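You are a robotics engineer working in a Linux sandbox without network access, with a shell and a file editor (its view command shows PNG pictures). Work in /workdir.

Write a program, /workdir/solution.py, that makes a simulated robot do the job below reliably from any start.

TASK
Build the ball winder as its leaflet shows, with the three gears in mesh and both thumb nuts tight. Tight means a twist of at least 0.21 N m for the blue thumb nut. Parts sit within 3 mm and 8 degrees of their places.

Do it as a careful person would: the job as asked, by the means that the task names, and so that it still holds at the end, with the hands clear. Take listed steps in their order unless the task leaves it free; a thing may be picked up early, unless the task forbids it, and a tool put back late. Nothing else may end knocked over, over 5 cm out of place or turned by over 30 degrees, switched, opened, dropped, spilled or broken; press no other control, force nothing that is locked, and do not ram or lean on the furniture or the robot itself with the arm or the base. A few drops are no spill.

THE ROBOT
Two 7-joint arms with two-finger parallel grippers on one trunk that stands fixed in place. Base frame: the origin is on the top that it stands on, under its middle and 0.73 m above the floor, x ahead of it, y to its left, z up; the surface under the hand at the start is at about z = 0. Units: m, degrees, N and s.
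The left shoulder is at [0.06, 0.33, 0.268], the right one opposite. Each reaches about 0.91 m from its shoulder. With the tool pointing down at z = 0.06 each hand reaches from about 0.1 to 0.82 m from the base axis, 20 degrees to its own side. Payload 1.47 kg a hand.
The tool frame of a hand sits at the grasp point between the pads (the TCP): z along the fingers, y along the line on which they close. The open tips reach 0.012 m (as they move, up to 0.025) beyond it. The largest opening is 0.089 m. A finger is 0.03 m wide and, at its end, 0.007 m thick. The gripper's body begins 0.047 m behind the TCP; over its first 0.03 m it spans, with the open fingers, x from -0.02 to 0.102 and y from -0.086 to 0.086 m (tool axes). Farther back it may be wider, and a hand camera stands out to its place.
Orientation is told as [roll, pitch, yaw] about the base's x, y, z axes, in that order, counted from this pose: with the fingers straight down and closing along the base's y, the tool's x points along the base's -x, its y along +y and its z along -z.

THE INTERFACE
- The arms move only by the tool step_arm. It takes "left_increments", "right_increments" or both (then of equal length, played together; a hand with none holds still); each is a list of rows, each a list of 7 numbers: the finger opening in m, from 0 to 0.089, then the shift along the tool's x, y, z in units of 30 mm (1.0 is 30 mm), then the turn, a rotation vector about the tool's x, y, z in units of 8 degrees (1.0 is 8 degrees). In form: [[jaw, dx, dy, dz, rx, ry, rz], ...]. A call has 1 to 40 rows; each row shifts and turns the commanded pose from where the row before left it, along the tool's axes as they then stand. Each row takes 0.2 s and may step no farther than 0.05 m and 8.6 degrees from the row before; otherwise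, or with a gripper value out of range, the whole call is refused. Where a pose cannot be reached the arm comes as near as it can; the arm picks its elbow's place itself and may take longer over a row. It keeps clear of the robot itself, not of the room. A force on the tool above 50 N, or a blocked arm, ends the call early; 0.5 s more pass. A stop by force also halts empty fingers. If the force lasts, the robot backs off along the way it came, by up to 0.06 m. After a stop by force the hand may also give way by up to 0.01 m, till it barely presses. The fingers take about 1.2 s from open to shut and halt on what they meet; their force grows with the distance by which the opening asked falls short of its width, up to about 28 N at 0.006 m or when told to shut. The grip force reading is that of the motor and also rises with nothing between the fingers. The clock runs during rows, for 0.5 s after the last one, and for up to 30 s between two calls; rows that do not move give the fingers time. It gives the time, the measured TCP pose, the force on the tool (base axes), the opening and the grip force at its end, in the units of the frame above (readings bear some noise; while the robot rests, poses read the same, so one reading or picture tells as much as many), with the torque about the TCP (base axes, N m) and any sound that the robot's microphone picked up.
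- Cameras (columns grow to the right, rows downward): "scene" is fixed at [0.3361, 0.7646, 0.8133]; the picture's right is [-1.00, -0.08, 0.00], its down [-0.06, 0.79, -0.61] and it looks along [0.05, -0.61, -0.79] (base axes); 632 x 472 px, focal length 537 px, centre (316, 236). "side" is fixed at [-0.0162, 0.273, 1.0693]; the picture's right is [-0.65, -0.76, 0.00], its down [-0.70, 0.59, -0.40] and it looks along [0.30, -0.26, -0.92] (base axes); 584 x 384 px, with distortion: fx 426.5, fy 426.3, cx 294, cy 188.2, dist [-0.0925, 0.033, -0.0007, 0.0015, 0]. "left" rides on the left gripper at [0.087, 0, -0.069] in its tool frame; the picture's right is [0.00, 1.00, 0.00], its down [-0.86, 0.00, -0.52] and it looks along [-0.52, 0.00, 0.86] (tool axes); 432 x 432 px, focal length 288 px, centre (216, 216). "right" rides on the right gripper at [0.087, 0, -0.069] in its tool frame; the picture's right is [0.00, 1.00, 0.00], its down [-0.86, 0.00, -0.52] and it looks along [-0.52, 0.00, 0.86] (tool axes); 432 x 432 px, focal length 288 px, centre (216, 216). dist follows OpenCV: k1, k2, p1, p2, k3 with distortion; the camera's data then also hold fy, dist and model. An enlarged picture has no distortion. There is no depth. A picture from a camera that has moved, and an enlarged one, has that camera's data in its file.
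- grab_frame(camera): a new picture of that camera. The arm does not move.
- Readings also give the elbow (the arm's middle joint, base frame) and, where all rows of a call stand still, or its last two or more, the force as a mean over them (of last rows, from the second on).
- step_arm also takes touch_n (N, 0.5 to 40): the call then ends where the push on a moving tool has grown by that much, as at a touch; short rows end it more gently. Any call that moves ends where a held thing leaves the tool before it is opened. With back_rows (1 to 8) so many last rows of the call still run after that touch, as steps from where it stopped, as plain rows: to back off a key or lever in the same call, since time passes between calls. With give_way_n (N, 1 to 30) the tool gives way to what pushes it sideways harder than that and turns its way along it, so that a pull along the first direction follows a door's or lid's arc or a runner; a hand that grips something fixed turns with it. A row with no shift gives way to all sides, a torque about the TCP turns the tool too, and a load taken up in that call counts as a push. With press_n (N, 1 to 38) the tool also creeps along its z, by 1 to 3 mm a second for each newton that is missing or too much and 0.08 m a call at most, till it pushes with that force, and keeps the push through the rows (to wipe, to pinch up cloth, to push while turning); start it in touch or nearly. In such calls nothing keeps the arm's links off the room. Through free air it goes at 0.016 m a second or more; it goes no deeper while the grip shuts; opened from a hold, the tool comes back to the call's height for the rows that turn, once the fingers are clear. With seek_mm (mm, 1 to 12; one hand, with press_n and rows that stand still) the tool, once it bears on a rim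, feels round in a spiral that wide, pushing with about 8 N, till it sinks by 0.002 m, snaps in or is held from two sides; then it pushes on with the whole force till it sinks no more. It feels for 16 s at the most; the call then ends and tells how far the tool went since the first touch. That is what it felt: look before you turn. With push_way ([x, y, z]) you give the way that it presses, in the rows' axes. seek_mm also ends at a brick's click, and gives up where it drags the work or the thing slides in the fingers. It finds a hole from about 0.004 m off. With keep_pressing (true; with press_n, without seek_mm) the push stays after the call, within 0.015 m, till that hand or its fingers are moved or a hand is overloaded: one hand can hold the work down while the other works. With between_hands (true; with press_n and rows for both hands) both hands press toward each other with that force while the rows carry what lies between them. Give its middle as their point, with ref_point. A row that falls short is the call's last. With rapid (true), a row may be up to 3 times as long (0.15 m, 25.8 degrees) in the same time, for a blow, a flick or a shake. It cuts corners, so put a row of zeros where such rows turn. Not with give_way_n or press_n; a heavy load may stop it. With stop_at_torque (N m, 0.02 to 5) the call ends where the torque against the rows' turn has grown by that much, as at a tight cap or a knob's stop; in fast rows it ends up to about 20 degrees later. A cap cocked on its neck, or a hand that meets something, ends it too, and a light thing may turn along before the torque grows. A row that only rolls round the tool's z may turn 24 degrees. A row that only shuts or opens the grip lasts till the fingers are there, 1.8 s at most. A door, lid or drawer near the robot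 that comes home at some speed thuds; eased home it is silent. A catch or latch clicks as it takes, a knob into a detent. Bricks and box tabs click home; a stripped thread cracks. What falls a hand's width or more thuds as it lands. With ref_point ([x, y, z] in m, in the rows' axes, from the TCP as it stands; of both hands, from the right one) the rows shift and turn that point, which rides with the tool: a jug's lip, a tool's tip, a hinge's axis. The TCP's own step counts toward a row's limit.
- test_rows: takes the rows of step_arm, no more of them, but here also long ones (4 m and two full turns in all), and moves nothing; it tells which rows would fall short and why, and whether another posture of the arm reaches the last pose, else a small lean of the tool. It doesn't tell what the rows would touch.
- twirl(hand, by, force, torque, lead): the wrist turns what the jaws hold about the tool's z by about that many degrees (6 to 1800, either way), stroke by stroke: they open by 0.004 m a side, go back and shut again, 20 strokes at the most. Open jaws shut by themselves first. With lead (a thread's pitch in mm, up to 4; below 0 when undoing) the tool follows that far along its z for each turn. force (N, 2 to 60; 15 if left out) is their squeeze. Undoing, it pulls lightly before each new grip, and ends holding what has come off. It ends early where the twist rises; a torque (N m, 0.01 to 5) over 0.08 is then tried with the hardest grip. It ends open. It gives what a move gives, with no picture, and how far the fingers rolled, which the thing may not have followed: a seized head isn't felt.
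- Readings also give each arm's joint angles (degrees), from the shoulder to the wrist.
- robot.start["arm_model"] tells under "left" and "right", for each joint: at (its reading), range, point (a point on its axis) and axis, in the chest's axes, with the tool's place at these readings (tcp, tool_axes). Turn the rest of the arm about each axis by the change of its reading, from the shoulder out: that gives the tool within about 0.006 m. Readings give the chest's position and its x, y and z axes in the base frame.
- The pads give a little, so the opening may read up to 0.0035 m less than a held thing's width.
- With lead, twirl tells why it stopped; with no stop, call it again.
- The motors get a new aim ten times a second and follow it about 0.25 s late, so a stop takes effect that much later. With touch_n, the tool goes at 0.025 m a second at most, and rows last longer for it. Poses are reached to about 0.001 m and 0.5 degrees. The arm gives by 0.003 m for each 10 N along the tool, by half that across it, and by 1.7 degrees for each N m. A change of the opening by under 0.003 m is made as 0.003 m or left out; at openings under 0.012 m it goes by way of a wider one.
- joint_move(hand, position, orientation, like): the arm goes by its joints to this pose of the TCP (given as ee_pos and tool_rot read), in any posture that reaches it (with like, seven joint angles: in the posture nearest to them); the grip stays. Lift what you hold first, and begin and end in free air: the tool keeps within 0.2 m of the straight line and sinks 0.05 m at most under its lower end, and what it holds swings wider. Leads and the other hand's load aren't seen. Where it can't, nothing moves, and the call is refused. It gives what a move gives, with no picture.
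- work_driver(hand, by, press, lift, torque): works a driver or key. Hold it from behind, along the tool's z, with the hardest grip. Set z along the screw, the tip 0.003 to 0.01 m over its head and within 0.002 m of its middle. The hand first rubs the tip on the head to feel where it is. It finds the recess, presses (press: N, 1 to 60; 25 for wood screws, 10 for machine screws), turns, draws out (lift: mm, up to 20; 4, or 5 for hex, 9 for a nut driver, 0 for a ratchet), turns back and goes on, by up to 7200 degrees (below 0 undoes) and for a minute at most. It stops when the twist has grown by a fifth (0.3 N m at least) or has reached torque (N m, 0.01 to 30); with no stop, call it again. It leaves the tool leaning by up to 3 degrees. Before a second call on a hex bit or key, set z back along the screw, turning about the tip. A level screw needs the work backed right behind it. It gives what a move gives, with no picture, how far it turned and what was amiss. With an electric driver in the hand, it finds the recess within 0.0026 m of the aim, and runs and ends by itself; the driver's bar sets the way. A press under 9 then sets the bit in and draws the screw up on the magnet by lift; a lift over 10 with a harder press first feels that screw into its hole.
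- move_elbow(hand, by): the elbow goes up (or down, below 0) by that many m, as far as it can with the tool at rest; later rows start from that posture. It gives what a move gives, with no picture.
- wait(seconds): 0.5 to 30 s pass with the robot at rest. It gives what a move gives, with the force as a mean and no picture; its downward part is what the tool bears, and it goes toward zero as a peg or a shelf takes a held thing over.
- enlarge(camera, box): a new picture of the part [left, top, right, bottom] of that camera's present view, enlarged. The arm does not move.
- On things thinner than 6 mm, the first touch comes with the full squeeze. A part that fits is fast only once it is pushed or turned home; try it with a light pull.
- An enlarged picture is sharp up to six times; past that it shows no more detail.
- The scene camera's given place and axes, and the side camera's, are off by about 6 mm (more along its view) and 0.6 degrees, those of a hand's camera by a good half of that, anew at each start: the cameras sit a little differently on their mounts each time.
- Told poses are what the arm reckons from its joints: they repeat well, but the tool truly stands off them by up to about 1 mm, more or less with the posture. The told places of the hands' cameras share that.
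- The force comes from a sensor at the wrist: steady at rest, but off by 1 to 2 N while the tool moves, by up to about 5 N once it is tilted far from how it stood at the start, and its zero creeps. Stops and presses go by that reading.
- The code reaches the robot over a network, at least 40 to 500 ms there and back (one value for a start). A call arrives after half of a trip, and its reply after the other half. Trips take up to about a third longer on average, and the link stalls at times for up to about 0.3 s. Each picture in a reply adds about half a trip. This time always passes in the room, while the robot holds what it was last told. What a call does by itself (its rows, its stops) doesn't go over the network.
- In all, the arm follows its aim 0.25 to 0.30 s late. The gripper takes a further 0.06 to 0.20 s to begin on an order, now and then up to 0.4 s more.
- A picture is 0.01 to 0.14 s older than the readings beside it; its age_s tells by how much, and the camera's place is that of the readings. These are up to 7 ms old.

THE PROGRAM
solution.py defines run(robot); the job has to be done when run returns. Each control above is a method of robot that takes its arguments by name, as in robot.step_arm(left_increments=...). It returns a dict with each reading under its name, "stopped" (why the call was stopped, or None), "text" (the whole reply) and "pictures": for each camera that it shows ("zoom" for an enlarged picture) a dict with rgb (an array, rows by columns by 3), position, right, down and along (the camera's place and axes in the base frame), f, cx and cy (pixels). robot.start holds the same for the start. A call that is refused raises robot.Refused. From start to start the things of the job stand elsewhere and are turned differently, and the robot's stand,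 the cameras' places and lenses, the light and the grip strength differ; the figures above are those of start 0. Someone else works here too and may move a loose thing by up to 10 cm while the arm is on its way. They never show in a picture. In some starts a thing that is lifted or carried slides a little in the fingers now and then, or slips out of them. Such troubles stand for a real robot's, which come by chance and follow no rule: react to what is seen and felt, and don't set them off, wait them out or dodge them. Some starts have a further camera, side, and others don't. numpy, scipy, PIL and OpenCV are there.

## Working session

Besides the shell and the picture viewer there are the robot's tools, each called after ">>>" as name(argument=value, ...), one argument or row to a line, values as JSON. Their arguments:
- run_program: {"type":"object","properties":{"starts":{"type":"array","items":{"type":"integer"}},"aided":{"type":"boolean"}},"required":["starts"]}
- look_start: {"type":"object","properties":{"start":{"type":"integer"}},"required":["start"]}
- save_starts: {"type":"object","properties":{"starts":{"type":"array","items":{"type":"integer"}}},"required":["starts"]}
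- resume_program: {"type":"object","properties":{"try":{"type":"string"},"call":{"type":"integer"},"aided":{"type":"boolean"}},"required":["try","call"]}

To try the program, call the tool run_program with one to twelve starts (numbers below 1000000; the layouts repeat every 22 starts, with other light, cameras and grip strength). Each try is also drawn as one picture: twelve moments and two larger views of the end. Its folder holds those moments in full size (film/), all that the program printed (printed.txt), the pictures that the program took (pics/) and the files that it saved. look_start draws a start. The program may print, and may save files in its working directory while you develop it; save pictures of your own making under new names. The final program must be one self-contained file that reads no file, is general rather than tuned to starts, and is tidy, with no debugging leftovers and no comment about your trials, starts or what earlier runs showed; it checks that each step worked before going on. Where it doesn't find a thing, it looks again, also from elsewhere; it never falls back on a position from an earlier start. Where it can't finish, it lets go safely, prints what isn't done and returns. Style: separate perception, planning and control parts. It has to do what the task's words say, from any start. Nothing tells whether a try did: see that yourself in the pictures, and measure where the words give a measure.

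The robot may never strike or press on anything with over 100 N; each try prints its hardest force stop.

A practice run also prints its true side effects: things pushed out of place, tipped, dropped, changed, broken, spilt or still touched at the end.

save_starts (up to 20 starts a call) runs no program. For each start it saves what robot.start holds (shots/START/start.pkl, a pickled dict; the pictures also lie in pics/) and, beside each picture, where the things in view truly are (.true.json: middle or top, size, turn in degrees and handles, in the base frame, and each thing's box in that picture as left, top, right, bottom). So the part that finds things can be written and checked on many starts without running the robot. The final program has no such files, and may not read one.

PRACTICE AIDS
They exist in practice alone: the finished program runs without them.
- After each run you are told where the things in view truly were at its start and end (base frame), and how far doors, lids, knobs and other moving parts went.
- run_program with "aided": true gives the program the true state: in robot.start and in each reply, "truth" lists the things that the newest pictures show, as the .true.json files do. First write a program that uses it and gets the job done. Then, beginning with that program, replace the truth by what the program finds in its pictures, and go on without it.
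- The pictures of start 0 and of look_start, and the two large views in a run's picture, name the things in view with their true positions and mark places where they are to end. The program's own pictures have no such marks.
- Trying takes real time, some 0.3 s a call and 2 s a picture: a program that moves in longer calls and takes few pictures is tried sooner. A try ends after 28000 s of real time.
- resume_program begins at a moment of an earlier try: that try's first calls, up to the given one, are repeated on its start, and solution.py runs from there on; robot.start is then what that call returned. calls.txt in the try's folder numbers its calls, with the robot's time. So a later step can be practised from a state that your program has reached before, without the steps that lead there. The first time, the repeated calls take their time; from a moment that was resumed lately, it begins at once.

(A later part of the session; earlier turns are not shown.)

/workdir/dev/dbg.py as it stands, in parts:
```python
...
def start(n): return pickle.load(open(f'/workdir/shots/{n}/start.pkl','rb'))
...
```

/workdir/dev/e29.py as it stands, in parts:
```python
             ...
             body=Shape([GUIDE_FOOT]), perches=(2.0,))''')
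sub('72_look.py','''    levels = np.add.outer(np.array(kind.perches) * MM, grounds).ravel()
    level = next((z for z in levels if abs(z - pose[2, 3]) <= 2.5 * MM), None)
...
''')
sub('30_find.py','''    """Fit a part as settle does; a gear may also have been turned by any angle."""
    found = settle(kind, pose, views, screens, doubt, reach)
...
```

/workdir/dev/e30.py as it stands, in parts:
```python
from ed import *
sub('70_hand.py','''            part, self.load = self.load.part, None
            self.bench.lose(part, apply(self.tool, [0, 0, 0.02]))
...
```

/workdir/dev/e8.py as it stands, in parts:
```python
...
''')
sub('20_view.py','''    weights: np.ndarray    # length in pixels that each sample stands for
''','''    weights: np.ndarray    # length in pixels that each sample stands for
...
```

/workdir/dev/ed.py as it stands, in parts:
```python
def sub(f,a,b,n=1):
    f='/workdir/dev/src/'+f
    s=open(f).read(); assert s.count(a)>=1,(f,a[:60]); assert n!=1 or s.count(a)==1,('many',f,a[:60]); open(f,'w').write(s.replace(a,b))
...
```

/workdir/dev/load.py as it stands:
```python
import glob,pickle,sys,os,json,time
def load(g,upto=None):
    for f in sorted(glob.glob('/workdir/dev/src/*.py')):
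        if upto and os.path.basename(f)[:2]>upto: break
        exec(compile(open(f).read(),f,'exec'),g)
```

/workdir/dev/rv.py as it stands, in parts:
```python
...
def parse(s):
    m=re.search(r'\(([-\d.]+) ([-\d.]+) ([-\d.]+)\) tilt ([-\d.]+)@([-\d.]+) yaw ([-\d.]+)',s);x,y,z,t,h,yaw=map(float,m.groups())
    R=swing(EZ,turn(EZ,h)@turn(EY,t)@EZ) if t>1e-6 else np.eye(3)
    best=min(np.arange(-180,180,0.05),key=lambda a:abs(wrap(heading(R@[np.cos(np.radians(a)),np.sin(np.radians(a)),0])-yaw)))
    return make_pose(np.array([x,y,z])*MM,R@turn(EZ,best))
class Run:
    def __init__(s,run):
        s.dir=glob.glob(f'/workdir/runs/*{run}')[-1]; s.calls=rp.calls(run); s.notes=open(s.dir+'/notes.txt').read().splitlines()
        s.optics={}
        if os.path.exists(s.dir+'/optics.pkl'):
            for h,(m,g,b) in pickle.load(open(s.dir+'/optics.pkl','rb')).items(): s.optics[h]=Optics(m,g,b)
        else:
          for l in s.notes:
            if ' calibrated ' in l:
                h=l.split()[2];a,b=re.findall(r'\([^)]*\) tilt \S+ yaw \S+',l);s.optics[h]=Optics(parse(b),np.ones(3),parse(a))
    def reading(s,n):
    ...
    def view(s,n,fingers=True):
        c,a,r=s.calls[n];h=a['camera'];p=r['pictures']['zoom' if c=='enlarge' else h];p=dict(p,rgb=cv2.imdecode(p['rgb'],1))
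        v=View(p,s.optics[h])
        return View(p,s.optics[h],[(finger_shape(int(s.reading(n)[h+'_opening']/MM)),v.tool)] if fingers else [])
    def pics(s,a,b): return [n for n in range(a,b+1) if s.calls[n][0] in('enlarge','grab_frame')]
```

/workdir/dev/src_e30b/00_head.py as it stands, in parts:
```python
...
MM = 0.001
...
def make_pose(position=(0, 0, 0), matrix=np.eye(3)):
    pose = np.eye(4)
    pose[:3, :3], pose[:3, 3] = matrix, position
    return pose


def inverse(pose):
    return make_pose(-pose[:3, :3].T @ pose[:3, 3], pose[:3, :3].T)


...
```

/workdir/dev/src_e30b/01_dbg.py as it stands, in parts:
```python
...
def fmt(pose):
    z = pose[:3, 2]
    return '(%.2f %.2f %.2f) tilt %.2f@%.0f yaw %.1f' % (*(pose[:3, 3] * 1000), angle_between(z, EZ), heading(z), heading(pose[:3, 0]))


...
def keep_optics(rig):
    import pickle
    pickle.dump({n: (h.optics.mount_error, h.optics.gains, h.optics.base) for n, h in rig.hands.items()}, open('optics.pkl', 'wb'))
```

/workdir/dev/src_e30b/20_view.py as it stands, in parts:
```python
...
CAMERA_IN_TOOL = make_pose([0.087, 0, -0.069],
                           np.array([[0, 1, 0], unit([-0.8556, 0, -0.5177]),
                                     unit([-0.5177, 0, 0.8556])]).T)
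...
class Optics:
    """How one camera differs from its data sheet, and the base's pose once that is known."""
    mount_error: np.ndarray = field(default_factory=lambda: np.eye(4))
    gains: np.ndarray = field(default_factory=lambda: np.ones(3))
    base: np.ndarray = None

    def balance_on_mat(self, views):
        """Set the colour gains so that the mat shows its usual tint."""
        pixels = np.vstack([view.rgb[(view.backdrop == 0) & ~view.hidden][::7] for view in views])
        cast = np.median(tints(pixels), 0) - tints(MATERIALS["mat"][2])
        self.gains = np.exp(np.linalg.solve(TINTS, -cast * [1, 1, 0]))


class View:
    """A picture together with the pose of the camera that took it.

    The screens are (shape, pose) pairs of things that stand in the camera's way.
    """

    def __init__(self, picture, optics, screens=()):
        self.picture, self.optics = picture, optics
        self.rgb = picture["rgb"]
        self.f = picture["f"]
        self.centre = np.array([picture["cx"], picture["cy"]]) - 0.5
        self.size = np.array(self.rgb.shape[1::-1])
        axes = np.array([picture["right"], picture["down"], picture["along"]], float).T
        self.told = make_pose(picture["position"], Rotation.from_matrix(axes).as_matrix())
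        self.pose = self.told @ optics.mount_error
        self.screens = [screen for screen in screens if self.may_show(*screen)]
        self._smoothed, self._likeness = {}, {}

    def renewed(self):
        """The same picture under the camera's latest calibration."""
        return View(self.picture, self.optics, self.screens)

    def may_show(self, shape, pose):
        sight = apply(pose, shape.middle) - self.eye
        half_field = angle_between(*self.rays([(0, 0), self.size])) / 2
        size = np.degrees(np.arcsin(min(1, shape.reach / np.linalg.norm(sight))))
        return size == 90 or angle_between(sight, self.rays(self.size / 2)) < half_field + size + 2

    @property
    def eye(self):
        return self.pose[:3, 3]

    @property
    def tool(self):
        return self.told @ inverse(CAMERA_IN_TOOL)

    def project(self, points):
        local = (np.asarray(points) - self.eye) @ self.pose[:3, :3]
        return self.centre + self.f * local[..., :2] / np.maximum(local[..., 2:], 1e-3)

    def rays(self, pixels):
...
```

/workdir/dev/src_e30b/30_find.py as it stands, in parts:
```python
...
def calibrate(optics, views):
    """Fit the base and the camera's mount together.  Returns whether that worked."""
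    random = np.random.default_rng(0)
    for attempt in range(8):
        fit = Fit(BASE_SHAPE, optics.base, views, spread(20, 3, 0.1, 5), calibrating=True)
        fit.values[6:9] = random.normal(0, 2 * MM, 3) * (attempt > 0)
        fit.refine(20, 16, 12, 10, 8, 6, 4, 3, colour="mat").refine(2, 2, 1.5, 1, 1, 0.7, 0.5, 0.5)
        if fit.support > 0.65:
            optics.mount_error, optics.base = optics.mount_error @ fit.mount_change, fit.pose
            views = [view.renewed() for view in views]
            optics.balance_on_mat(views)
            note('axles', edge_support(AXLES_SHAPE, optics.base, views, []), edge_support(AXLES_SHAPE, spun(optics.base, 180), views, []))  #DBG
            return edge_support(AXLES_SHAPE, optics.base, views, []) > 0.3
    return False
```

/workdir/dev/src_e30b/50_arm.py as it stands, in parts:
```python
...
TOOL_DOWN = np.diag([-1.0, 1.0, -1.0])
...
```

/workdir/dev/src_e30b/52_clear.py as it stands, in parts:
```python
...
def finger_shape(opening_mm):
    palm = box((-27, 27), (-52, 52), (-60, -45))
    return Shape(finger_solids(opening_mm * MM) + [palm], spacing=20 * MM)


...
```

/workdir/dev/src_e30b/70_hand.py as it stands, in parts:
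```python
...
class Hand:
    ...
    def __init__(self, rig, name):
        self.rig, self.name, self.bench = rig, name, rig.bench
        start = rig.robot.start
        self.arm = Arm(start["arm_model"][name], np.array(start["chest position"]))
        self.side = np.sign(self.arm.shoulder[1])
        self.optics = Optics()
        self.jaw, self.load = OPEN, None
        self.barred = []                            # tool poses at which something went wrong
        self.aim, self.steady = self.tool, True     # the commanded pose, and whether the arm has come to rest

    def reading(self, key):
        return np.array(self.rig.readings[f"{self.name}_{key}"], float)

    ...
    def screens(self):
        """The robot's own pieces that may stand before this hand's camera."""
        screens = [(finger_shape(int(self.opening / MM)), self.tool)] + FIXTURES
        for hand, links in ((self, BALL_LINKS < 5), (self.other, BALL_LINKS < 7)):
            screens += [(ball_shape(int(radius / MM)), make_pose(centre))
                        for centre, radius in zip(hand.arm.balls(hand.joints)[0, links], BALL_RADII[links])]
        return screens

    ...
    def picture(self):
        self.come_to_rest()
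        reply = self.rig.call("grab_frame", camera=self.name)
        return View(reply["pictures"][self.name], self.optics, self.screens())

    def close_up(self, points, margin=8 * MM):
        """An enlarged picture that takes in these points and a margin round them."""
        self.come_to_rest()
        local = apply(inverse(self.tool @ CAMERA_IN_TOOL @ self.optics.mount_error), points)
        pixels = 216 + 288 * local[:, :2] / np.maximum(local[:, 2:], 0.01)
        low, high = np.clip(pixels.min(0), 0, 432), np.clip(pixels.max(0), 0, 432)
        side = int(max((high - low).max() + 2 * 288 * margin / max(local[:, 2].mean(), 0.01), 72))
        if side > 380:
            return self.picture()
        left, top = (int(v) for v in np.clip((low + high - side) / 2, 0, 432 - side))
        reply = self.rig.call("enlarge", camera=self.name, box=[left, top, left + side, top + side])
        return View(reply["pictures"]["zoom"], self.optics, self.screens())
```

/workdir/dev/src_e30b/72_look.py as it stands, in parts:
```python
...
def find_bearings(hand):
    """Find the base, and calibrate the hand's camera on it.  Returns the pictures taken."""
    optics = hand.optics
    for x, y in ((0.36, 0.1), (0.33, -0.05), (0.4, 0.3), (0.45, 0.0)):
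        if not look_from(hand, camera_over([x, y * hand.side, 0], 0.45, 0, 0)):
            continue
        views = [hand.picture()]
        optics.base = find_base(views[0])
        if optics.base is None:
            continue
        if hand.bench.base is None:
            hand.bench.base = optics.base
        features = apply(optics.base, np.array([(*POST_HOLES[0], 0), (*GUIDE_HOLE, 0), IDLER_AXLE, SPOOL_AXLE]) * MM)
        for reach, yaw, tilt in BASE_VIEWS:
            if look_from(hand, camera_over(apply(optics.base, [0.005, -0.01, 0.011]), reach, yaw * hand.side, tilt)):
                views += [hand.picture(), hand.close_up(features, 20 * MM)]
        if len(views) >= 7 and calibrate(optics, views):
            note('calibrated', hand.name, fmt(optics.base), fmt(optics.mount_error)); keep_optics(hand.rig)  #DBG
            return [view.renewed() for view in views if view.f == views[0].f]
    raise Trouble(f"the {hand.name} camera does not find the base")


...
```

```bash
cd /workdir/dev; cat > e31.py <<'EOF'
from ed import *
sub('20_view.py','''    """How one camera differs from its data sheet, and the base's pose once that is known."""
    mount_error: np.ndarray = field(default_factory=lambda: np.eye(4))
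''','''    """One camera's pose in the tool's frame and its colour gains, and the base's pose once that is known."""
    mount: np.ndarray
''')
sub('20_view.py','''class View:
    """A picture together with the pose of the camera that took it.

    The screens are (shape, pose) pairs of things that stand in the camera's way.
    """

    def __init__(self, picture, optics, screens=()):
        self.picture, self.optics = picture, optics
''','''def told_pose(picture):
    """The pose of the camera that took a picture, as the robot tells it."""
    axes = np.array([picture["right"], picture["down"], picture["along"]], float).T
    return make_pose(picture["position"], Rotation.from_matrix(axes).as_matrix())


class View:
    """A hand camera's picture, placed by the reading of the tool's pose, so that both share one frame.

    The screens are (shape, pose) pairs of things that stand in the camera's way.
    """

    def __init__(self, picture, optics, tool, screens):
        self.picture, self.optics, self.tool = picture, optics, tool
''')
sub('20_view.py','''        axes = np.array([picture["right"], picture["down"], picture["along"]], float).T
        self.told = make_pose(picture["position"], Rotation.from_matrix(axes).as_matrix())
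        self.pose = self.told @ optics.mount_error
''','''        self.pose = tool @ optics.mount
''')
sub('20_view.py','View(self.picture, self.optics, self.screens)','View(self.picture, self.optics, self.tool, self.screens)')
sub('20_view.py','''    @property
    def tool(self):
        return self.told @ inverse(CAMERA_IN_TOOL)

''','')
sub('30_find.py','optics.mount_error, optics.base = optics.mount_error @ fit.mount_change','optics.mount, optics.base = optics.mount @ fit.mount_change')
sub('70_hand.py','self.optics = Optics()','self.optics = Optics(inverse(self.tool) @ told_pose(start["pictures"][name]))')
sub('70_hand.py','[self.name], self.optics, self.screens())','[self.name], self.optics, self.tool, self.screens())')
sub('70_hand.py','["zoom"], self.optics, self.screens())','["zoom"], self.optics, self.tool, self.screens())')
sub('70_hand.py','self.tool @ CAMERA_IN_TOOL @ self.optics.mount_error','self.tool @ self.optics.mount')
sub('72_look.py','fmt(optics.mount_error)','fmt(inverse(CAMERA_IN_TOOL) @ optics.mount)')
sub('01_dbg.py','h.optics.mount_error','h.optics.mount')
EOF
cat ed.py; python3 e31.py
python3 - <<'EOF'
import re
s=open('/workdir/dev/rv.py').read()
s=s.replace("s.optics[h]=Optics(m,g,b)","s.optics[h]=Optics(m if np.linalg.norm(m[:3,3])>0.05 else CAMERA_IN_TOOL@m,g,b)")
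s=s.replace("Optics(parse(b),","Optics(CAMERA_IN_TOOL@parse(b),")
s=s.replace("""        v=View(p,s.optics[h])
        return View(p,s.optics[h],[(finger_shape(int(s.reading(n)[h+'_opening']/MM)),v.tool)] if fingers else [])""","""        q=s.reading(n);tool=make_pose(q[h+'_ee_pos'],Rotation.from_euler('xyz',q[h+'_tool_rot'],degrees=True).as_matrix()@TOOL_DOWN)
        if s.old: tool=told_pose(p)@inverse(CAMERA_IN_TOOL)
        return View(p,s.optics[h],tool,[(finger_shape(int(q[h+'_opening']/MM)),tool)] if fingers else [])""")
s=s.replace("        s.optics={}\n","        s.optics={}; s.old=int(s.dir.split('/')[-1][:3])<37\n")
open('/workdir/dev/rv.py','w').write(s)
EOF
cat src/80_job.py
```

```text
def sub(f,a,b,n=1):
    f='/workdir/dev/src/'+f
    s=open(f).read(); assert s.count(a)>=1,(f,a[:60]); assert n!=1 or s.count(a)==1,('many',f,a[:60]); open(f,'w').write(s.replace(a,b))
def between(f,a,b,new):
    f='/workdir/dev/src/'+f
    s=open(f).read(); i=s.index(a); j=s.index(b,i) if b else len(s); open(f,'w').write(s[:i]+new+s[j:])


# =============================================================================
# JOB
# =============================================================================

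class Job:
    """Works through the leaflet."""
    PATIENCE = 16       # attempts at one step

    def __init__(self, robot):
        self.rig = Rig(robot)
        self.bench, self.hands = self.rig.bench, self.rig.hands
        self.shoves = []

    def free_hand(self, name):
        """The hand of this name, with the other one out of its way."""
        self.hands[name].other.park()
        return self.hands[name]

    def hand_near(self, place):
        return self.free_hand("left" if place[1] > 0 else "right")

    def spaces(self, part):
        return {name: hand.space(part) for name, hand in self.hands.items()}

    def get_ready(self):
        for hand in self.hands.values():
            hand.park()
        views = []
        for name in HANDS:
            hand = self.free_hand(name)
            views += find_bearings(hand) + survey(hand)
        self.bench.base = hand.optics.base
        self.bench.take_stock(views)
        for kind, s, al in LOG: note('stock', kind.name, '%.2f' % s.score, fmt(s.pose), al)  #DBG
        for kind in self.bench.missing():
            self.search(kind, views)

    # ---- parts that are not where they were

    def outlooks(self, kind):
        """More and more pictures: first round where a part of this kind was last, then all over the bench."""
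        place = self.bench.traces.get(kind.name)
        if place is not None:
            place = np.append(place[:2], MAT_LEVEL)
            hand = self.hand_near(place)
            yield look_around(hand, place, 0.03, 3, close=False)
            for angle in range(0, 360, 120):
                aside = place + turn(EZ, angle) @ EX * 0.11
                yield look_around(hand, aside, 0.03, 2, close=False)
        for shift in ((0, 0), (-0.06, -0.09), (0.05, 0.09)):
            for name in HANDS:
                yield survey(self.free_hand(name), shift)

    def search(self, kind, views=()):
        """Look for a missing part till it is found.  Returns whether it was."""
        note('search', kind.name)  #DBG
        views, mirages = list(views), []
        for more in itertools.chain([[]], self.outlooks(kind)):
            views += more
            for guise in (kind, *kind.guises) if len(views) > 1 else ():
                for sighting in self.bench.candidates(guise, views)[:2]:
                    part = Part(guise, sighting.pose)
                    note('   candidate %.2f' % sighting.score, fmt(part.pose), '' if guise is kind else 'GUISE')  #DBG
                    scores = [score for other, score in mirages
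                              if other.kind is guise and distance(other.middle, part.middle) < 0.02]
                    if sighting.score > max(scores, default=0.12) + 0.03:
                        if study(self.hand_near(part.middle), part, least=FAIR_SCORE if guise is kind else GOOD_SCORE):
                            self.bench.add(part)
                            return True
                        mirages.append((part, sighting.score))
        return False

    def still_there(self, hand, part):
        """From above a part, check on it and on its neighbours.  Returns whether the plan for it holds."""
        bench, wide = self.bench, hand.picture()
        gone = [other for other in bench.in_state("loose")
                if distance(other.middle, part.middle) < 0.18 and bench.gone_from(wide, other)]
        if not gone:
            views = [hand.close_up(part.outline)] if wide.inside(wide.project(part.outline)).all() else []
            doubtful = part.doubtful or part.tilt > 2 and not part.views
            before, part.doubtful = part.pose, False
            if not doubtful and not views:
                return True
            if not doubtful and remeasure(hand, part, part.views + views):
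                part.views = part.views[-3:] + views
                return distance(before[:3, 3], part.pose[:3, 3]) < 5 * MM
            if study(hand, part, views):
                return False
        for other in gone or [part]:
            note('gone', other.kind.name, fmt(other.pose)); show(wide, [other.piece], 'gone')  #DBG
            bench.lose(other, other.middle)
        for other in gone:
            self.search(other.kind)
        return False

    # ---- one step

    def plan(self, step):
        """The best transfer of a part to the step's seat or, failing that, toward it."""
        bench, seat = self.bench, step.seat(self.bench)
        steepest = 0 if step.kind is NUT else 180
        parts = bench.of_kind(step.kind, "loose")
        on_seat = [part for part in parts if distance(part.middle[:2], seat.poses[0][:2, 3]) < 20 * MM]
        errands = [Errand(self.spaces(part), part) for part in on_seat or parts]
        for limit, fine in ((EASY, False), (NEVER, False), (NEVER, True)):
            for errand in errands:
                errand.limit, errand.fine = limit, fine
            transfers = [transfer for errand in errands if (transfer := errand.to(seat, steepest))]
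            if transfers:
                return min(transfers, key=lambda transfer: transfer.cost), True
            for errand in errands:
                if transfer := errand.by_way_of(free_spots(bench, errand.part), seat, steepest):
                    return transfer, False
        for errand in errands:
            self.make_room(errand.part)
        raise Trouble(f"there is no way to take the {step.kind.name}")

    def make_room(self, part):
        """Look anew at a part that cannot be taken and at its neighbours; the next time, shove it into the open."""
        for hand in self.hands.values():
            hand.barred.clear()
        neighbours = [other for other in self.bench.in_state("loose") if other is not part and not part.hemmed
                      and cdist(other.outline, part.outline).min() < 0.04]
        for other in [part] + neighbours:
            if not study(self.hand_near(other.middle), other):
                self.bench.lose(other, other.middle)
                self.search(other.kind)
        if part.hemmed and part in self.bench.parts and (shove := plan_shove(self.spaces(part), part, self.shoves)):
            self.shoves.append(shove)
            note('SHOVE', part.kind.name, shove.hand, fmt(shove.start), np.round(shove.approach, 2), mm(shove.way))  #DBG
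            push_free(self.free_hand(shove.hand), part, shove)
        part.hemmed = True

    def already_in_place(self, step):
        """Whether a part that got away has ended up right on the step's seat."""
        for part in self.bench.of_kind(step.kind, "loose") if step.kind is not NUT else ():
            pose = step.seated(step.home_pose(self.bench, part.pose), part.pose)
            if pose is not None and part.views:
                part.pose, part.state = pose, "fitted"
                return True
        return False

    def attempt(self, step):
        """Get on with a step.  Returns whether it is done."""
        if self.bench.in_state("held"):
            raise Trouble("a hand is not free")
        if step.kind in self.bench.missing():
            self.search(step.kind)
        if not self.bench.of_kind(step.kind, "loose"):
            raise Impasse(f"the {step.kind.name} is nowhere to be seen")
        if self.already_in_place(step):
            return True
        transfer, direct = self.plan(step)
        hand = self.free_hand(transfer.hand)
        note('plan', step.title, hand.name, 'direct' if direct else 'STAGED', 'cost %.1f' % transfer.cost, fmt(transfer.in_part))  #DBG
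        with hand.venture(transfer.pick.contact):
            hand.travel(transfer.pick.posture)
        hand.set_jaw(transfer.width + JAW_PLAY)
        if not self.still_there(hand, transfer.part):
            return False
        take(hand, transfer)
        if direct:
            set_in(hand, step)
        else:
            transfer.part.stopovers.append(transfer.seat.poses[0])
            set_down(hand, transfer.seat)
        return direct

    def lay_aside(self, hand):
        """Put down what a hand holds, in a free spot."""
        load = hand.load
        kind, spots = load.part.kind, free_spots(self.bench, load.part, 6)
        seats = (standing_seats(kind, spots[:3])
                 + [seat for tilt in kind.lies for seat in resting_seats(kind, spots[:3], tilt)]
                 + [seat_as_held(kind, spot, load.in_hand, load.width) for spot in spots])
        seat = next(filter(hand.visit, seats), None)
        if seat is None:
            raise Trouble(f"there is no room to put the {kind.name} down")
        set_down(hand, seat)

    def recover(self):
        """Leave both hands empty and up in the air."""
        for hand in self.hands.values():
            for attempt in range(4):
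                try:
                    if attempt % 2:
                        hand.step_aside()
                    hand.rise()
                    if hand.load:
                        self.lay_aside(hand)
                    break
                except Trouble as trouble:
                    note('RECOVER', trouble)  #DBG
                    continue

    def check_seat(self, step):
        """After a part was lost over its seat, look whether it is caught there."""
        bench, kind = self.bench, step.kind
        home, place = step.home_pose(bench, np.eye(4)), bench.traces[kind.name]
        if distance(place[:2], home[:2, 3]) < 0.06:
            if part := find_on_seat(self.hand_near(place), kind, Seat([home], step.entry * MM, home[:3, 2])):
                bench.add(part)

    def carry_out(self, step):
        note('=====', step.title)  #DBG
        last = "it was not got into place"
        for _ in range(self.PATIENCE):
            try:
                if self.attempt(step):
                    return
            except Trouble as trouble:
                note('TROUBLE', trouble)  #DBG
                last = str(trouble)
                self.recover()
                if isinstance(trouble, Dropped):
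                    self.check_seat(step)
        raise Impasse(last)

    def stand_back(self):
        self.recover()
        for hand in self.hands.values():
            try:
                hand.park()
            except Trouble as trouble:
                print(f"The {hand.name} arm is not parked: {trouble}")


def run(robot):
    job, done = Job(robot), 0
    try:
        job.get_ready()
        for step in STEPS:
            job.carry_out(step)
            done += 1
        print("The ball winder is built.")
    except Exception as reason:     # whatever it is, the hands still have to let go
        if not isinstance(reason, (Trouble, Impasse)): import traceback; note('CRASH', traceback.format_exc()); traceback.print_exc()  #DBG
        print(f"Stopped: {reason}.  Not done: {', '.join(step.title for step in STEPS[done:])}.")
    job.stand_back()
```

```bash
cd /workdir/dev; grep -n "barred" -B3 -A8 src/5*.py | cut -c1-170 | head -70; ls /workdir/shots | tr '\n' ' '
```

```text
src/54_route.py-14-    LINK_GAP = 12 * MM
src/54_route.py-15-    MOST_BEND = 159         # of the elbow
src/54_route.py-16-
src/54_route.py:17:    def __init__(self, arm, blocks, other_arm, other_joints, barred=(), leeway=0.0):
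src/54_route.py-18-        def with_robot(column, room):
src/54_route.py-19-            others = [Block(make_pose(centre), (0, 0, 0), False, radius + room)
src/54_route.py-20-                      for centre, radius in zip(other_arm.balls(other_joints)[0], BALL_RADII)]
src/54_route.py-21-            columns = [drum(r, 0, top, *a.shoulder[:2] / MM) for a in (other_arm, arm) for r, top in column]
src/54_route.py-22-            everything = Obstacles([*blocks, slab(*CENTRE_POLE), *others, *columns])
src/54_route.py-23-            everything.padding -= leeway
src/54_route.py-24-            return everything
src/54_route.py-25-
src/54_route.py:26:        self.arm, self.barred = arm, barred
src/54_route.py-27-        self.things, self.obstacles = with_robot(COLUMN, 8 * MM), with_robot(COLUMN_GUARD, 19 * MM)
src/54_route.py-28-
src/54_route.py-29-    def bars(self, tool):
src/54_route.py-30-        """Whether the tool has come to grief at much the same pose."""
src/54_route.py-31-        return any(distance(tool[:3, 3], pose[:3, 3]) < 12 * MM
src/54_route.py:32:                   and np.linalg.norm(tool[:3, :3] - pose[:3, :3]) < 0.5 for pose in self.barred)
src/54_route.py-33-
src/54_route.py-34-    def link_gaps(self, joints, cloud=None):
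src/54_route.py-35-        """The least gap of the arm's links to anything, its own hand and load too, for many postures."""
src/54_route.py-36-        balls = self.arm.balls(joints)
src/54_route.py-37-        links = BALL_LINKS < 6
src/54_route.py-38-        gaps = self.things.distances(balls[:, links].reshape(-1, 3))
src/54_route.py-39-        gaps = gaps.reshape(len(balls), links.sum(), -1) - BALL_RADII[links, None]
src/54_route.py-40-        gaps[:, BALL_LINKS[links] < 2, -len(COLUMN):] = 1
0 1 10 11 12 13 14 15 16 17 18 19 2 20 21 22 23 24 25 26 27 28 29 3 30 31 32 33 34 35 36 37 38 39 4 5 6 7 8 9 
```

>>> save_starts(
  starts=[5000,5001,5002,5003,5004,5005,5006,5007,5008,5009,5010,5011,5012,5013,5014,5015,5016,5017,5018,5019],
)

```text
shots/5000: start.pkl, pics/000_scene.true.json, pics/000_right.true.json, pics/000_left.true.json, pics/000_side.true.json
shots/5001: start.pkl, pics/000_scene.true.json, pics/000_right.true.json, pics/000_left.true.json, pics/000_side.true.json
shots/5002: start.pkl, pics/000_scene.true.json, pics/000_right.true.json, pics/000_left.true.json, pics/000_side.true.json
shots/5003: start.pkl, pics/000_scene.true.json, pics/000_right.true.json, pics/000_left.true.json, pics/000_side.true.json
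shots/5004: start.pkl, pics/000_scene.true.json, pics/000_right.true.json, pics/000_left.true.json, pics/000_side.true.json
shots/5005: start.pkl, pics/000_scene.true.json, pics/000_right.true.json, pics/000_left.true.json, pics/000_side.true.json
shots/5006: start.pkl, pics/000_scene.true.json, pics/000_right.true.json, pics/000_left.true.json, pics/000_side.true.json
shots/5007: start.pkl, pics/000_scene.true.json, pics/000_right.true.json, pics/000_left.true.json, pics/000_side.true.json
shots/5008: start.pkl, pics/000_scene.true.json, pics/000_right.true.json, pics/000_left.true.json, pics/000_side.true.json
shots/5009: start.pkl, pics/000_scene.true.json, pics/000_right.true.json, pics/000_left.true.json, pics/000_side.true.json
shots/5010: start.pkl, pics/000_scene.true.json, pics/000_right.true.json, pics/000_left.true.json, pics/000_side.true.json
shots/5011: start.pkl, pics/000_scene.true.json, pics/000_right.true.json, pics/000_left.true.json, pics/000_side.true.json
shots/5012: start.pkl, pics/000_scene.true.json, pics/000_right.true.json, pics/000_left.true.json, pics/000_side.true.json
shots/5013: start.pkl, pics/000_scene.true.json, pics/000_right.true.json, pics/000_left.true.json, pics/000_side.true.json
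shots/5014: start.pkl, pics/000_scene.true.json, pics/000_right.true.json, pics/000_left.true.json, pics/000_side.true.json
shots/5015: start.pkl, pics/000_scene.true.json, pics/000_right.true.json, pics/000_left.true.json, pics/000_side.true.json
shots/5016: start.pkl, pics/000_scene.true.json, pics/000_right.true.json, pics/000_left.true.json, pics/000_side.true.json
shots/5017: start.pkl, pics/000_scene.true.json, pics/000_right.true.json, pics/000_left.true.json, pics/000_side.true.json
shots/5018: start.pkl, pics/000_scene.true.json, pics/000_right.true.json, pics/000_left.true.json, pics/000_side.true.json
shots/5019: start.pkl, pics/000_scene.true.json, pics/000_right.true.json, pics/000_left.true.json, pics/000_side.true.json
```

>>> save_starts(
  starts=[5020,5021,5022,5023,5024,5025,5026,5027,5028,5029,5030,5031,5032,5033,5034,5035,5036,5037,5038,5039],
)

```text
shots/5020: start.pkl, pics/000_scene.true.json, pics/000_right.true.json, pics/000_left.true.json, pics/000_side.true.json
shots/5021: start.pkl, pics/000_scene.true.json, pics/000_right.true.json, pics/000_left.true.json, pics/000_side.true.json
shots/5022: start.pkl, pics/000_scene.true.json, pics/000_right.true.json, pics/000_left.true.json, pics/000_side.true.json
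shots/5023: start.pkl, pics/000_scene.true.json, pics/000_right.true.json, pics/000_left.true.json, pics/000_side.true.json
shots/5024: start.pkl, pics/000_scene.true.json, pics/000_right.true.json, pics/000_left.true.json, pics/000_side.true.json
shots/5025: start.pkl, pics/000_scene.true.json, pics/000_right.true.json, pics/000_left.true.json, pics/000_side.true.json
shots/5026: start.pkl, pics/000_scene.true.json, pics/000_right.true.json, pics/000_left.true.json, pics/000_side.true.json
shots/5027: start.pkl, pics/000_scene.true.json, pics/000_right.true.json, pics/000_left.true.json, pics/000_side.true.json
shots/5028: start.pkl, pics/000_scene.true.json, pics/000_right.true.json, pics/000_left.true.json, pics/000_side.true.json
shots/5029: start.pkl, pics/000_scene.true.json, pics/000_right.true.json, pics/000_left.true.json, pics/000_side.true.json
shots/5030: start.pkl, pics/000_scene.true.json, pics/000_right.true.json, pics/000_left.true.json, pics/000_side.true.json
shots/5031: start.pkl, pics/000_scene.true.json, pics/000_right.true.json, pics/000_left.true.json, pics/000_side.true.json
shots/5032: start.pkl, pics/000_scene.true.json, pics/000_right.true.json, pics/000_left.true.json, pics/000_side.true.json
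shots/5033: start.pkl, pics/000_scene.true.json, pics/000_right.true.json, pics/000_left.true.json, pics/000_side.true.json
shots/5034: start.pkl, pics/000_scene.true.json, pics/000_right.true.json, pics/000_left.true.json, pics/000_side.true.json
shots/5035: start.pkl, pics/000_scene.true.json, pics/000_right.true.json, pics/000_left.true.json, pics/000_side.true.json
shots/5036: start.pkl, pics/000_scene.true.json, pics/000_right.true.json, pics/000_left.true.json, pics/000_side.true.json
shots/5037: start.pkl, pics/000_scene.true.json, pics/000_right.true.json, pics/000_left.true.json, pics/000_side.true.json
shots/5038: start.pkl, pics/000_scene.true.json, pics/000_right.true.json, pics/000_left.true.json, pics/000_side.true.json
shots/5039: start.pkl, pics/000_scene.true.json, pics/000_right.true.json, pics/000_left.true.json, pics/000_side.true.json
```

>>> save_starts(
  starts=[5040,5041,5042,5043,5044,5045,5046,5047,5048,5049,5050,5051,5052,5053,5054,5055,5056,5057,5058,5059],
)

```text
shots/5040: start.pkl, pics/000_scene.true.json, pics/000_right.true.json, pics/000_left.true.json, pics/000_side.true.json
shots/5041: start.pkl, pics/000_scene.true.json, pics/000_right.true.json, pics/000_left.true.json, pics/000_side.true.json
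shots/5042: start.pkl, pics/000_scene.true.json, pics/000_right.true.json, pics/000_left.true.json, pics/000_side.true.json
shots/5043: start.pkl, pics/000_scene.true.json, pics/000_right.true.json, pics/000_left.true.json, pics/000_side.true.json
shots/5044: start.pkl, pics/000_scene.true.json, pics/000_right.true.json, pics/000_left.true.json, pics/000_side.true.json
shots/5045: start.pkl, pics/000_scene.true.json, pics/000_right.true.json, pics/000_left.true.json, pics/000_side.true.json
shots/5046: start.pkl, pics/000_scene.true.json, pics/000_right.true.json, pics/000_left.true.json, pics/000_side.true.json
shots/5047: start.pkl, pics/000_scene.true.json, pics/000_right.true.json, pics/000_left.true.json, pics/000_side.true.json
shots/5048: start.pkl, pics/000_scene.true.json, pics/000_right.true.json, pics/000_left.true.json, pics/000_side.true.json
shots/5049: start.pkl, pics/000_scene.true.json, pics/000_right.true.json, pics/000_left.true.json, pics/000_side.true.json
shots/5050: start.pkl, pics/000_scene.true.json, pics/000_right.true.json, pics/000_left.true.json, pics/000_side.true.json
shots/5051: start.pkl, pics/000_scene.true.json, pics/000_right.true.json, pics/000_left.true.json, pics/000_side.true.json
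shots/5052: start.pkl, pics/000_scene.true.json, pics/000_right.true.json, pics/000_left.true.json, pics/000_side.true.json
shots/5053: start.pkl, pics/000_scene.true.json, pics/000_right.true.json, pics/000_left.true.json, pics/000_side.true.json
shots/5054: start.pkl, pics/000_scene.true.json, pics/000_right.true.json, pics/000_left.true.json, pics/000_side.true.json
shots/5055: start.pkl, pics/000_scene.true.json, pics/000_right.true.json, pics/000_left.true.json, pics/000_side.true.json
shots/5056: start.pkl, pics/000_scene.true.json, pics/000_right.true.json, pics/000_left.true.json, pics/000_side.true.json
shots/5057: start.pkl, pics/000_scene.true.json, pics/000_right.true.json, pics/000_left.true.json, pics/000_side.true.json
shots/5058: start.pkl, pics/000_scene.true.json, pics/000_right.true.json, pics/000_left.true.json, pics/000_side.true.json
shots/5059: start.pkl, pics/000_scene.true.json, pics/000_right.true.json, pics/000_left.true.json, pics/000_side.true.json
```

>>> save_starts(
  starts=[5060,5061,5062,5063,5064,5065,5066,5067,5068,5069,5070,5071,5072,5073,5074,5075,5076,5077,5078,5079],
)

```text
shots/5060: start.pkl, pics/000_scene.true.json, pics/000_right.true.json, pics/000_left.true.json, pics/000_side.true.json
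shots/5061: start.pkl, pics/000_scene.true.json, pics/000_right.true.json, pics/000_left.true.json, pics/000_side.true.json
shots/5062: start.pkl, pics/000_scene.true.json, pics/000_right.true.json, pics/000_left.true.json, pics/000_side.true.json
shots/5063: start.pkl, pics/000_scene.true.json, pics/000_right.true.json, pics/000_left.true.json, pics/000_side.true.json
shots/5064: start.pkl, pics/000_scene.true.json, pics/000_right.true.json, pics/000_left.true.json, pics/000_side.true.json
shots/5065: start.pkl, pics/000_scene.true.json, pics/000_right.true.json, pics/000_left.true.json, pics/000_side.true.json
shots/5066: start.pkl, pics/000_scene.true.json, pics/000_right.true.json, pics/000_left.true.json, pics/000_side.true.json
shots/5067: start.pkl, pics/000_scene.true.json, pics/000_right.true.json, pics/000_left.true.json, pics/000_side.true.json
shots/5068: start.pkl, pics/000_scene.true.json, pics/000_right.true.json, pics/000_left.true.json, pics/000_side.true.json
shots/5069: start.pkl, pics/000_scene.true.json, pics/000_right.true.json, pics/000_left.true.json, pics/000_side.true.json
shots/5070: start.pkl, pics/000_scene.true.json, pics/000_right.true.json, pics/000_left.true.json, pics/000_side.true.json
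shots/5071: start.pkl, pics/000_scene.true.json, pics/000_right.true.json, pics/000_left.true.json, pics/000_side.true.json
shots/5072: start.pkl, pics/000_scene.true.json, pics/000_right.true.json, pics/000_left.true.json, pics/000_side.true.json
shots/5073: start.pkl, pics/000_scene.true.json, pics/000_right.true.json, pics/000_left.true.json, pics/000_side.true.json
shots/5074: start.pkl, pics/000_scene.true.json, pics/000_right.true.json, pics/000_left.true.json, pics/000_side.true.json
shots/5075: start.pkl, pics/000_scene.true.json, pics/000_right.true.json, pics/000_left.true.json, pics/000_side.true.json
shots/5076: start.pkl, pics/000_scene.true.json, pics/000_right.true.json, pics/000_left.true.json, pics/000_side.true.json
shots/5077: start.pkl, pics/000_scene.true.json, pics/000_right.true.json, pics/000_left.true.json, pics/000_side.true.json
shots/5078: start.pkl, pics/000_scene.true.json, pics/000_right.true.json, pics/000_left.true.json, pics/000_side.true.json
shots/5079: start.pkl, pics/000_scene.true.json, pics/000_right.true.json, pics/000_left.true.json, pics/000_side.true.json
```

```bash
cd /workdir/dev; cat > t_starts.py <<'EOF'
from load import *; load(globals()); exec(open('/workdir/dev/dbg.py').read())
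import pickle,glob
np.set_printoptions(precision=2,suppress=True,linewidth=170)
rows=[]
for d in sorted(glob.glob('/workdir/shots/*'),key=lambda s:int(s.split('/')[-1])):
    if not os.path.exists(d+'/start.pkl'): continue
    s=pickle.load(open(d+'/start.pkl','rb'))
    for h in('left','right'):
        p=s['pictures'][h]
        tool=make_pose(s[h+'_ee_pos'],Rotation.from_euler('xyz',s[h+'_tool_rot'],degrees=True).as_matrix()@TOOL_DOWN)
        e=inverse(tool@CAMERA_IN_TOOL)@told_pose(p)
        rgb=p['rgb'];g=cv2.cvtColor(rgb,cv2.COLOR_RGB2GRAY).astype(np.float32)
        top=rgb[:250].reshape(-1,3).astype(float); mat=top[(top[:,1]>top[:,0]*1.25)]
        lap=np.abs(cv2.Laplacian(cv2.GaussianBlur(g,(0,0),0.6),-1)); 
        rows.append((int(d.split('/')[-1]),h,np.linalg.norm(e[:3,3])/MM,p['f'],p['rgb'].shape,sorted(set(p)-{'rgb','position','right','down','along','f','cx','cy','age_s'}),np.median(mat,0) if len(mat) else None,np.percentile(lap,99.5),np.median(lap),(g>250).mean(),s['chest position']))
print(len(rows),set((r[3],r[4],tuple(r[5])) for r in rows))
print('offsets',[(r[0],r[1],round(r[2],1)) for r in rows if r[2]>1.8])
for name,key in (('dark',lambda r:r[6].sum()),('bright',lambda r:-r[6].sum()),('blur',lambda r:r[7]),('grain',lambda r:-r[8]),('sat',lambda r:-r[9]),('red',lambda r:-r[6][0]/r[6][1]),('blue',lambda r:-r[6][2]/r[6][1]),('yellow',lambda r:r[6][2]/r[6][1])):
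    print(name,[(r[0],r[1][0],round(abs(key(r)),2)) for r in sorted(rows,key=key)[:6]],'median',round(abs(np.median([key(r) for r in rows])),2))
c=np.array([r[10] for r in rows]);print(c.min(0),c.max(0))
EOF
python3 t_starts.py
```

```text
240 {(287.9, (432, 432, 3), ())}
offsets []
dark [(28, 'r', np.float64(250.0)), (27, 'l', np.float64(264.0)), (5073, 'l', np.float64(264.0)), (5012, 'l', np.float64(270.0)), (5073, 'r', np.float64(271.0)), (31, 'l', np.float64(272.0))] median 329.0
bright [(5026, 'l', np.float64(574.0)), (5063, 'l', np.float64(452.0)), (5018, 'l', np.float64(418.0)), (5002, 'r', np.float64(399.0)), (5036, 'r', np.float64(399.0)), (5064, 'l', np.float64(399.0))] median 329.0
blur [(27, 'l', np.float32(24.39)), (6, 'r', np.float32(27.92)), (16, 'r', np.float32(28.6)), (5, 'r', np.float32(30.05)), (5063, 'r', np.float32(30.51)), (8, 'r', np.float32(30.82))] median 60.95
grain [(5017, 'l', np.float32(3.0)), (36, 'l', np.float32(2.9)), (5002, 'r', np.float32(2.89)), (5030, 'l', np.float32(2.87)), (5069, 'r', np.float32(2.86)), (24, 'r', np.float32(2.86))] median 1.6
sat [(5026, 'l', np.float64(0.3)), (5063, 'l', np.float64(0.15)), (5036, 'r', np.float64(0.11)), (5018, 'l', np.float64(0.08)), (5057, 'l', np.float64(0.07)), (5002, 'r', np.float64(0.07))] median 0.0
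red [(20, 'l', np.float64(0.79)), (5067, 'r', np.float64(0.76)), (5013, 'l', np.float64(0.75)), (5028, 'r', np.float64(0.75)), (34, 'r', np.float64(0.74)), (5023, 'l', np.float64(0.74))] median 0.69
blue [(5079, 'l', np.float64(1.08)), (29, 'r', np.float64(1.05)), (5001, 'r', np.float64(1.04)), (5019, 'l', np.float64(1.02)), (29, 'l', np.float64(1.02)), (17, 'l', np.float64(1.02))] median 0.93
yellow [(20, 'l', np.float64(0.85)), (5003, 'l', np.float64(0.86)), (5017, 'r', np.float64(0.87)), (5065, 'l', np.float64(0.87)), (5028, 'r', np.float64(0.88)), (5003, 'r', np.float64(0.88))] median 0.93
[-0.   -0.    0.27] [0.   0.   0.27]
```

```bash
cd /workdir/shots; python3 -c "
import cv2,numpy as np,pickle
L=[(5026,'left'),(5026,'right'),(5026,'scene'),(5063,'left'),(5063,'right'),(5063,'scene'),(5036,'right'),(5073,'left'),(5079,'left')]
ims=[cv2.resize(pickle.load(open(f'{n}/start.pkl','rb'))['pictures'][c]['rgb'][...,::-1],(480,432)) for n,c in L]
cv2.imwrite('/tmp/m.png',np.vstack([np.hstack(ims[i:i+3]) for i in (0,3,6)]))"
```

```text
(no output)
```

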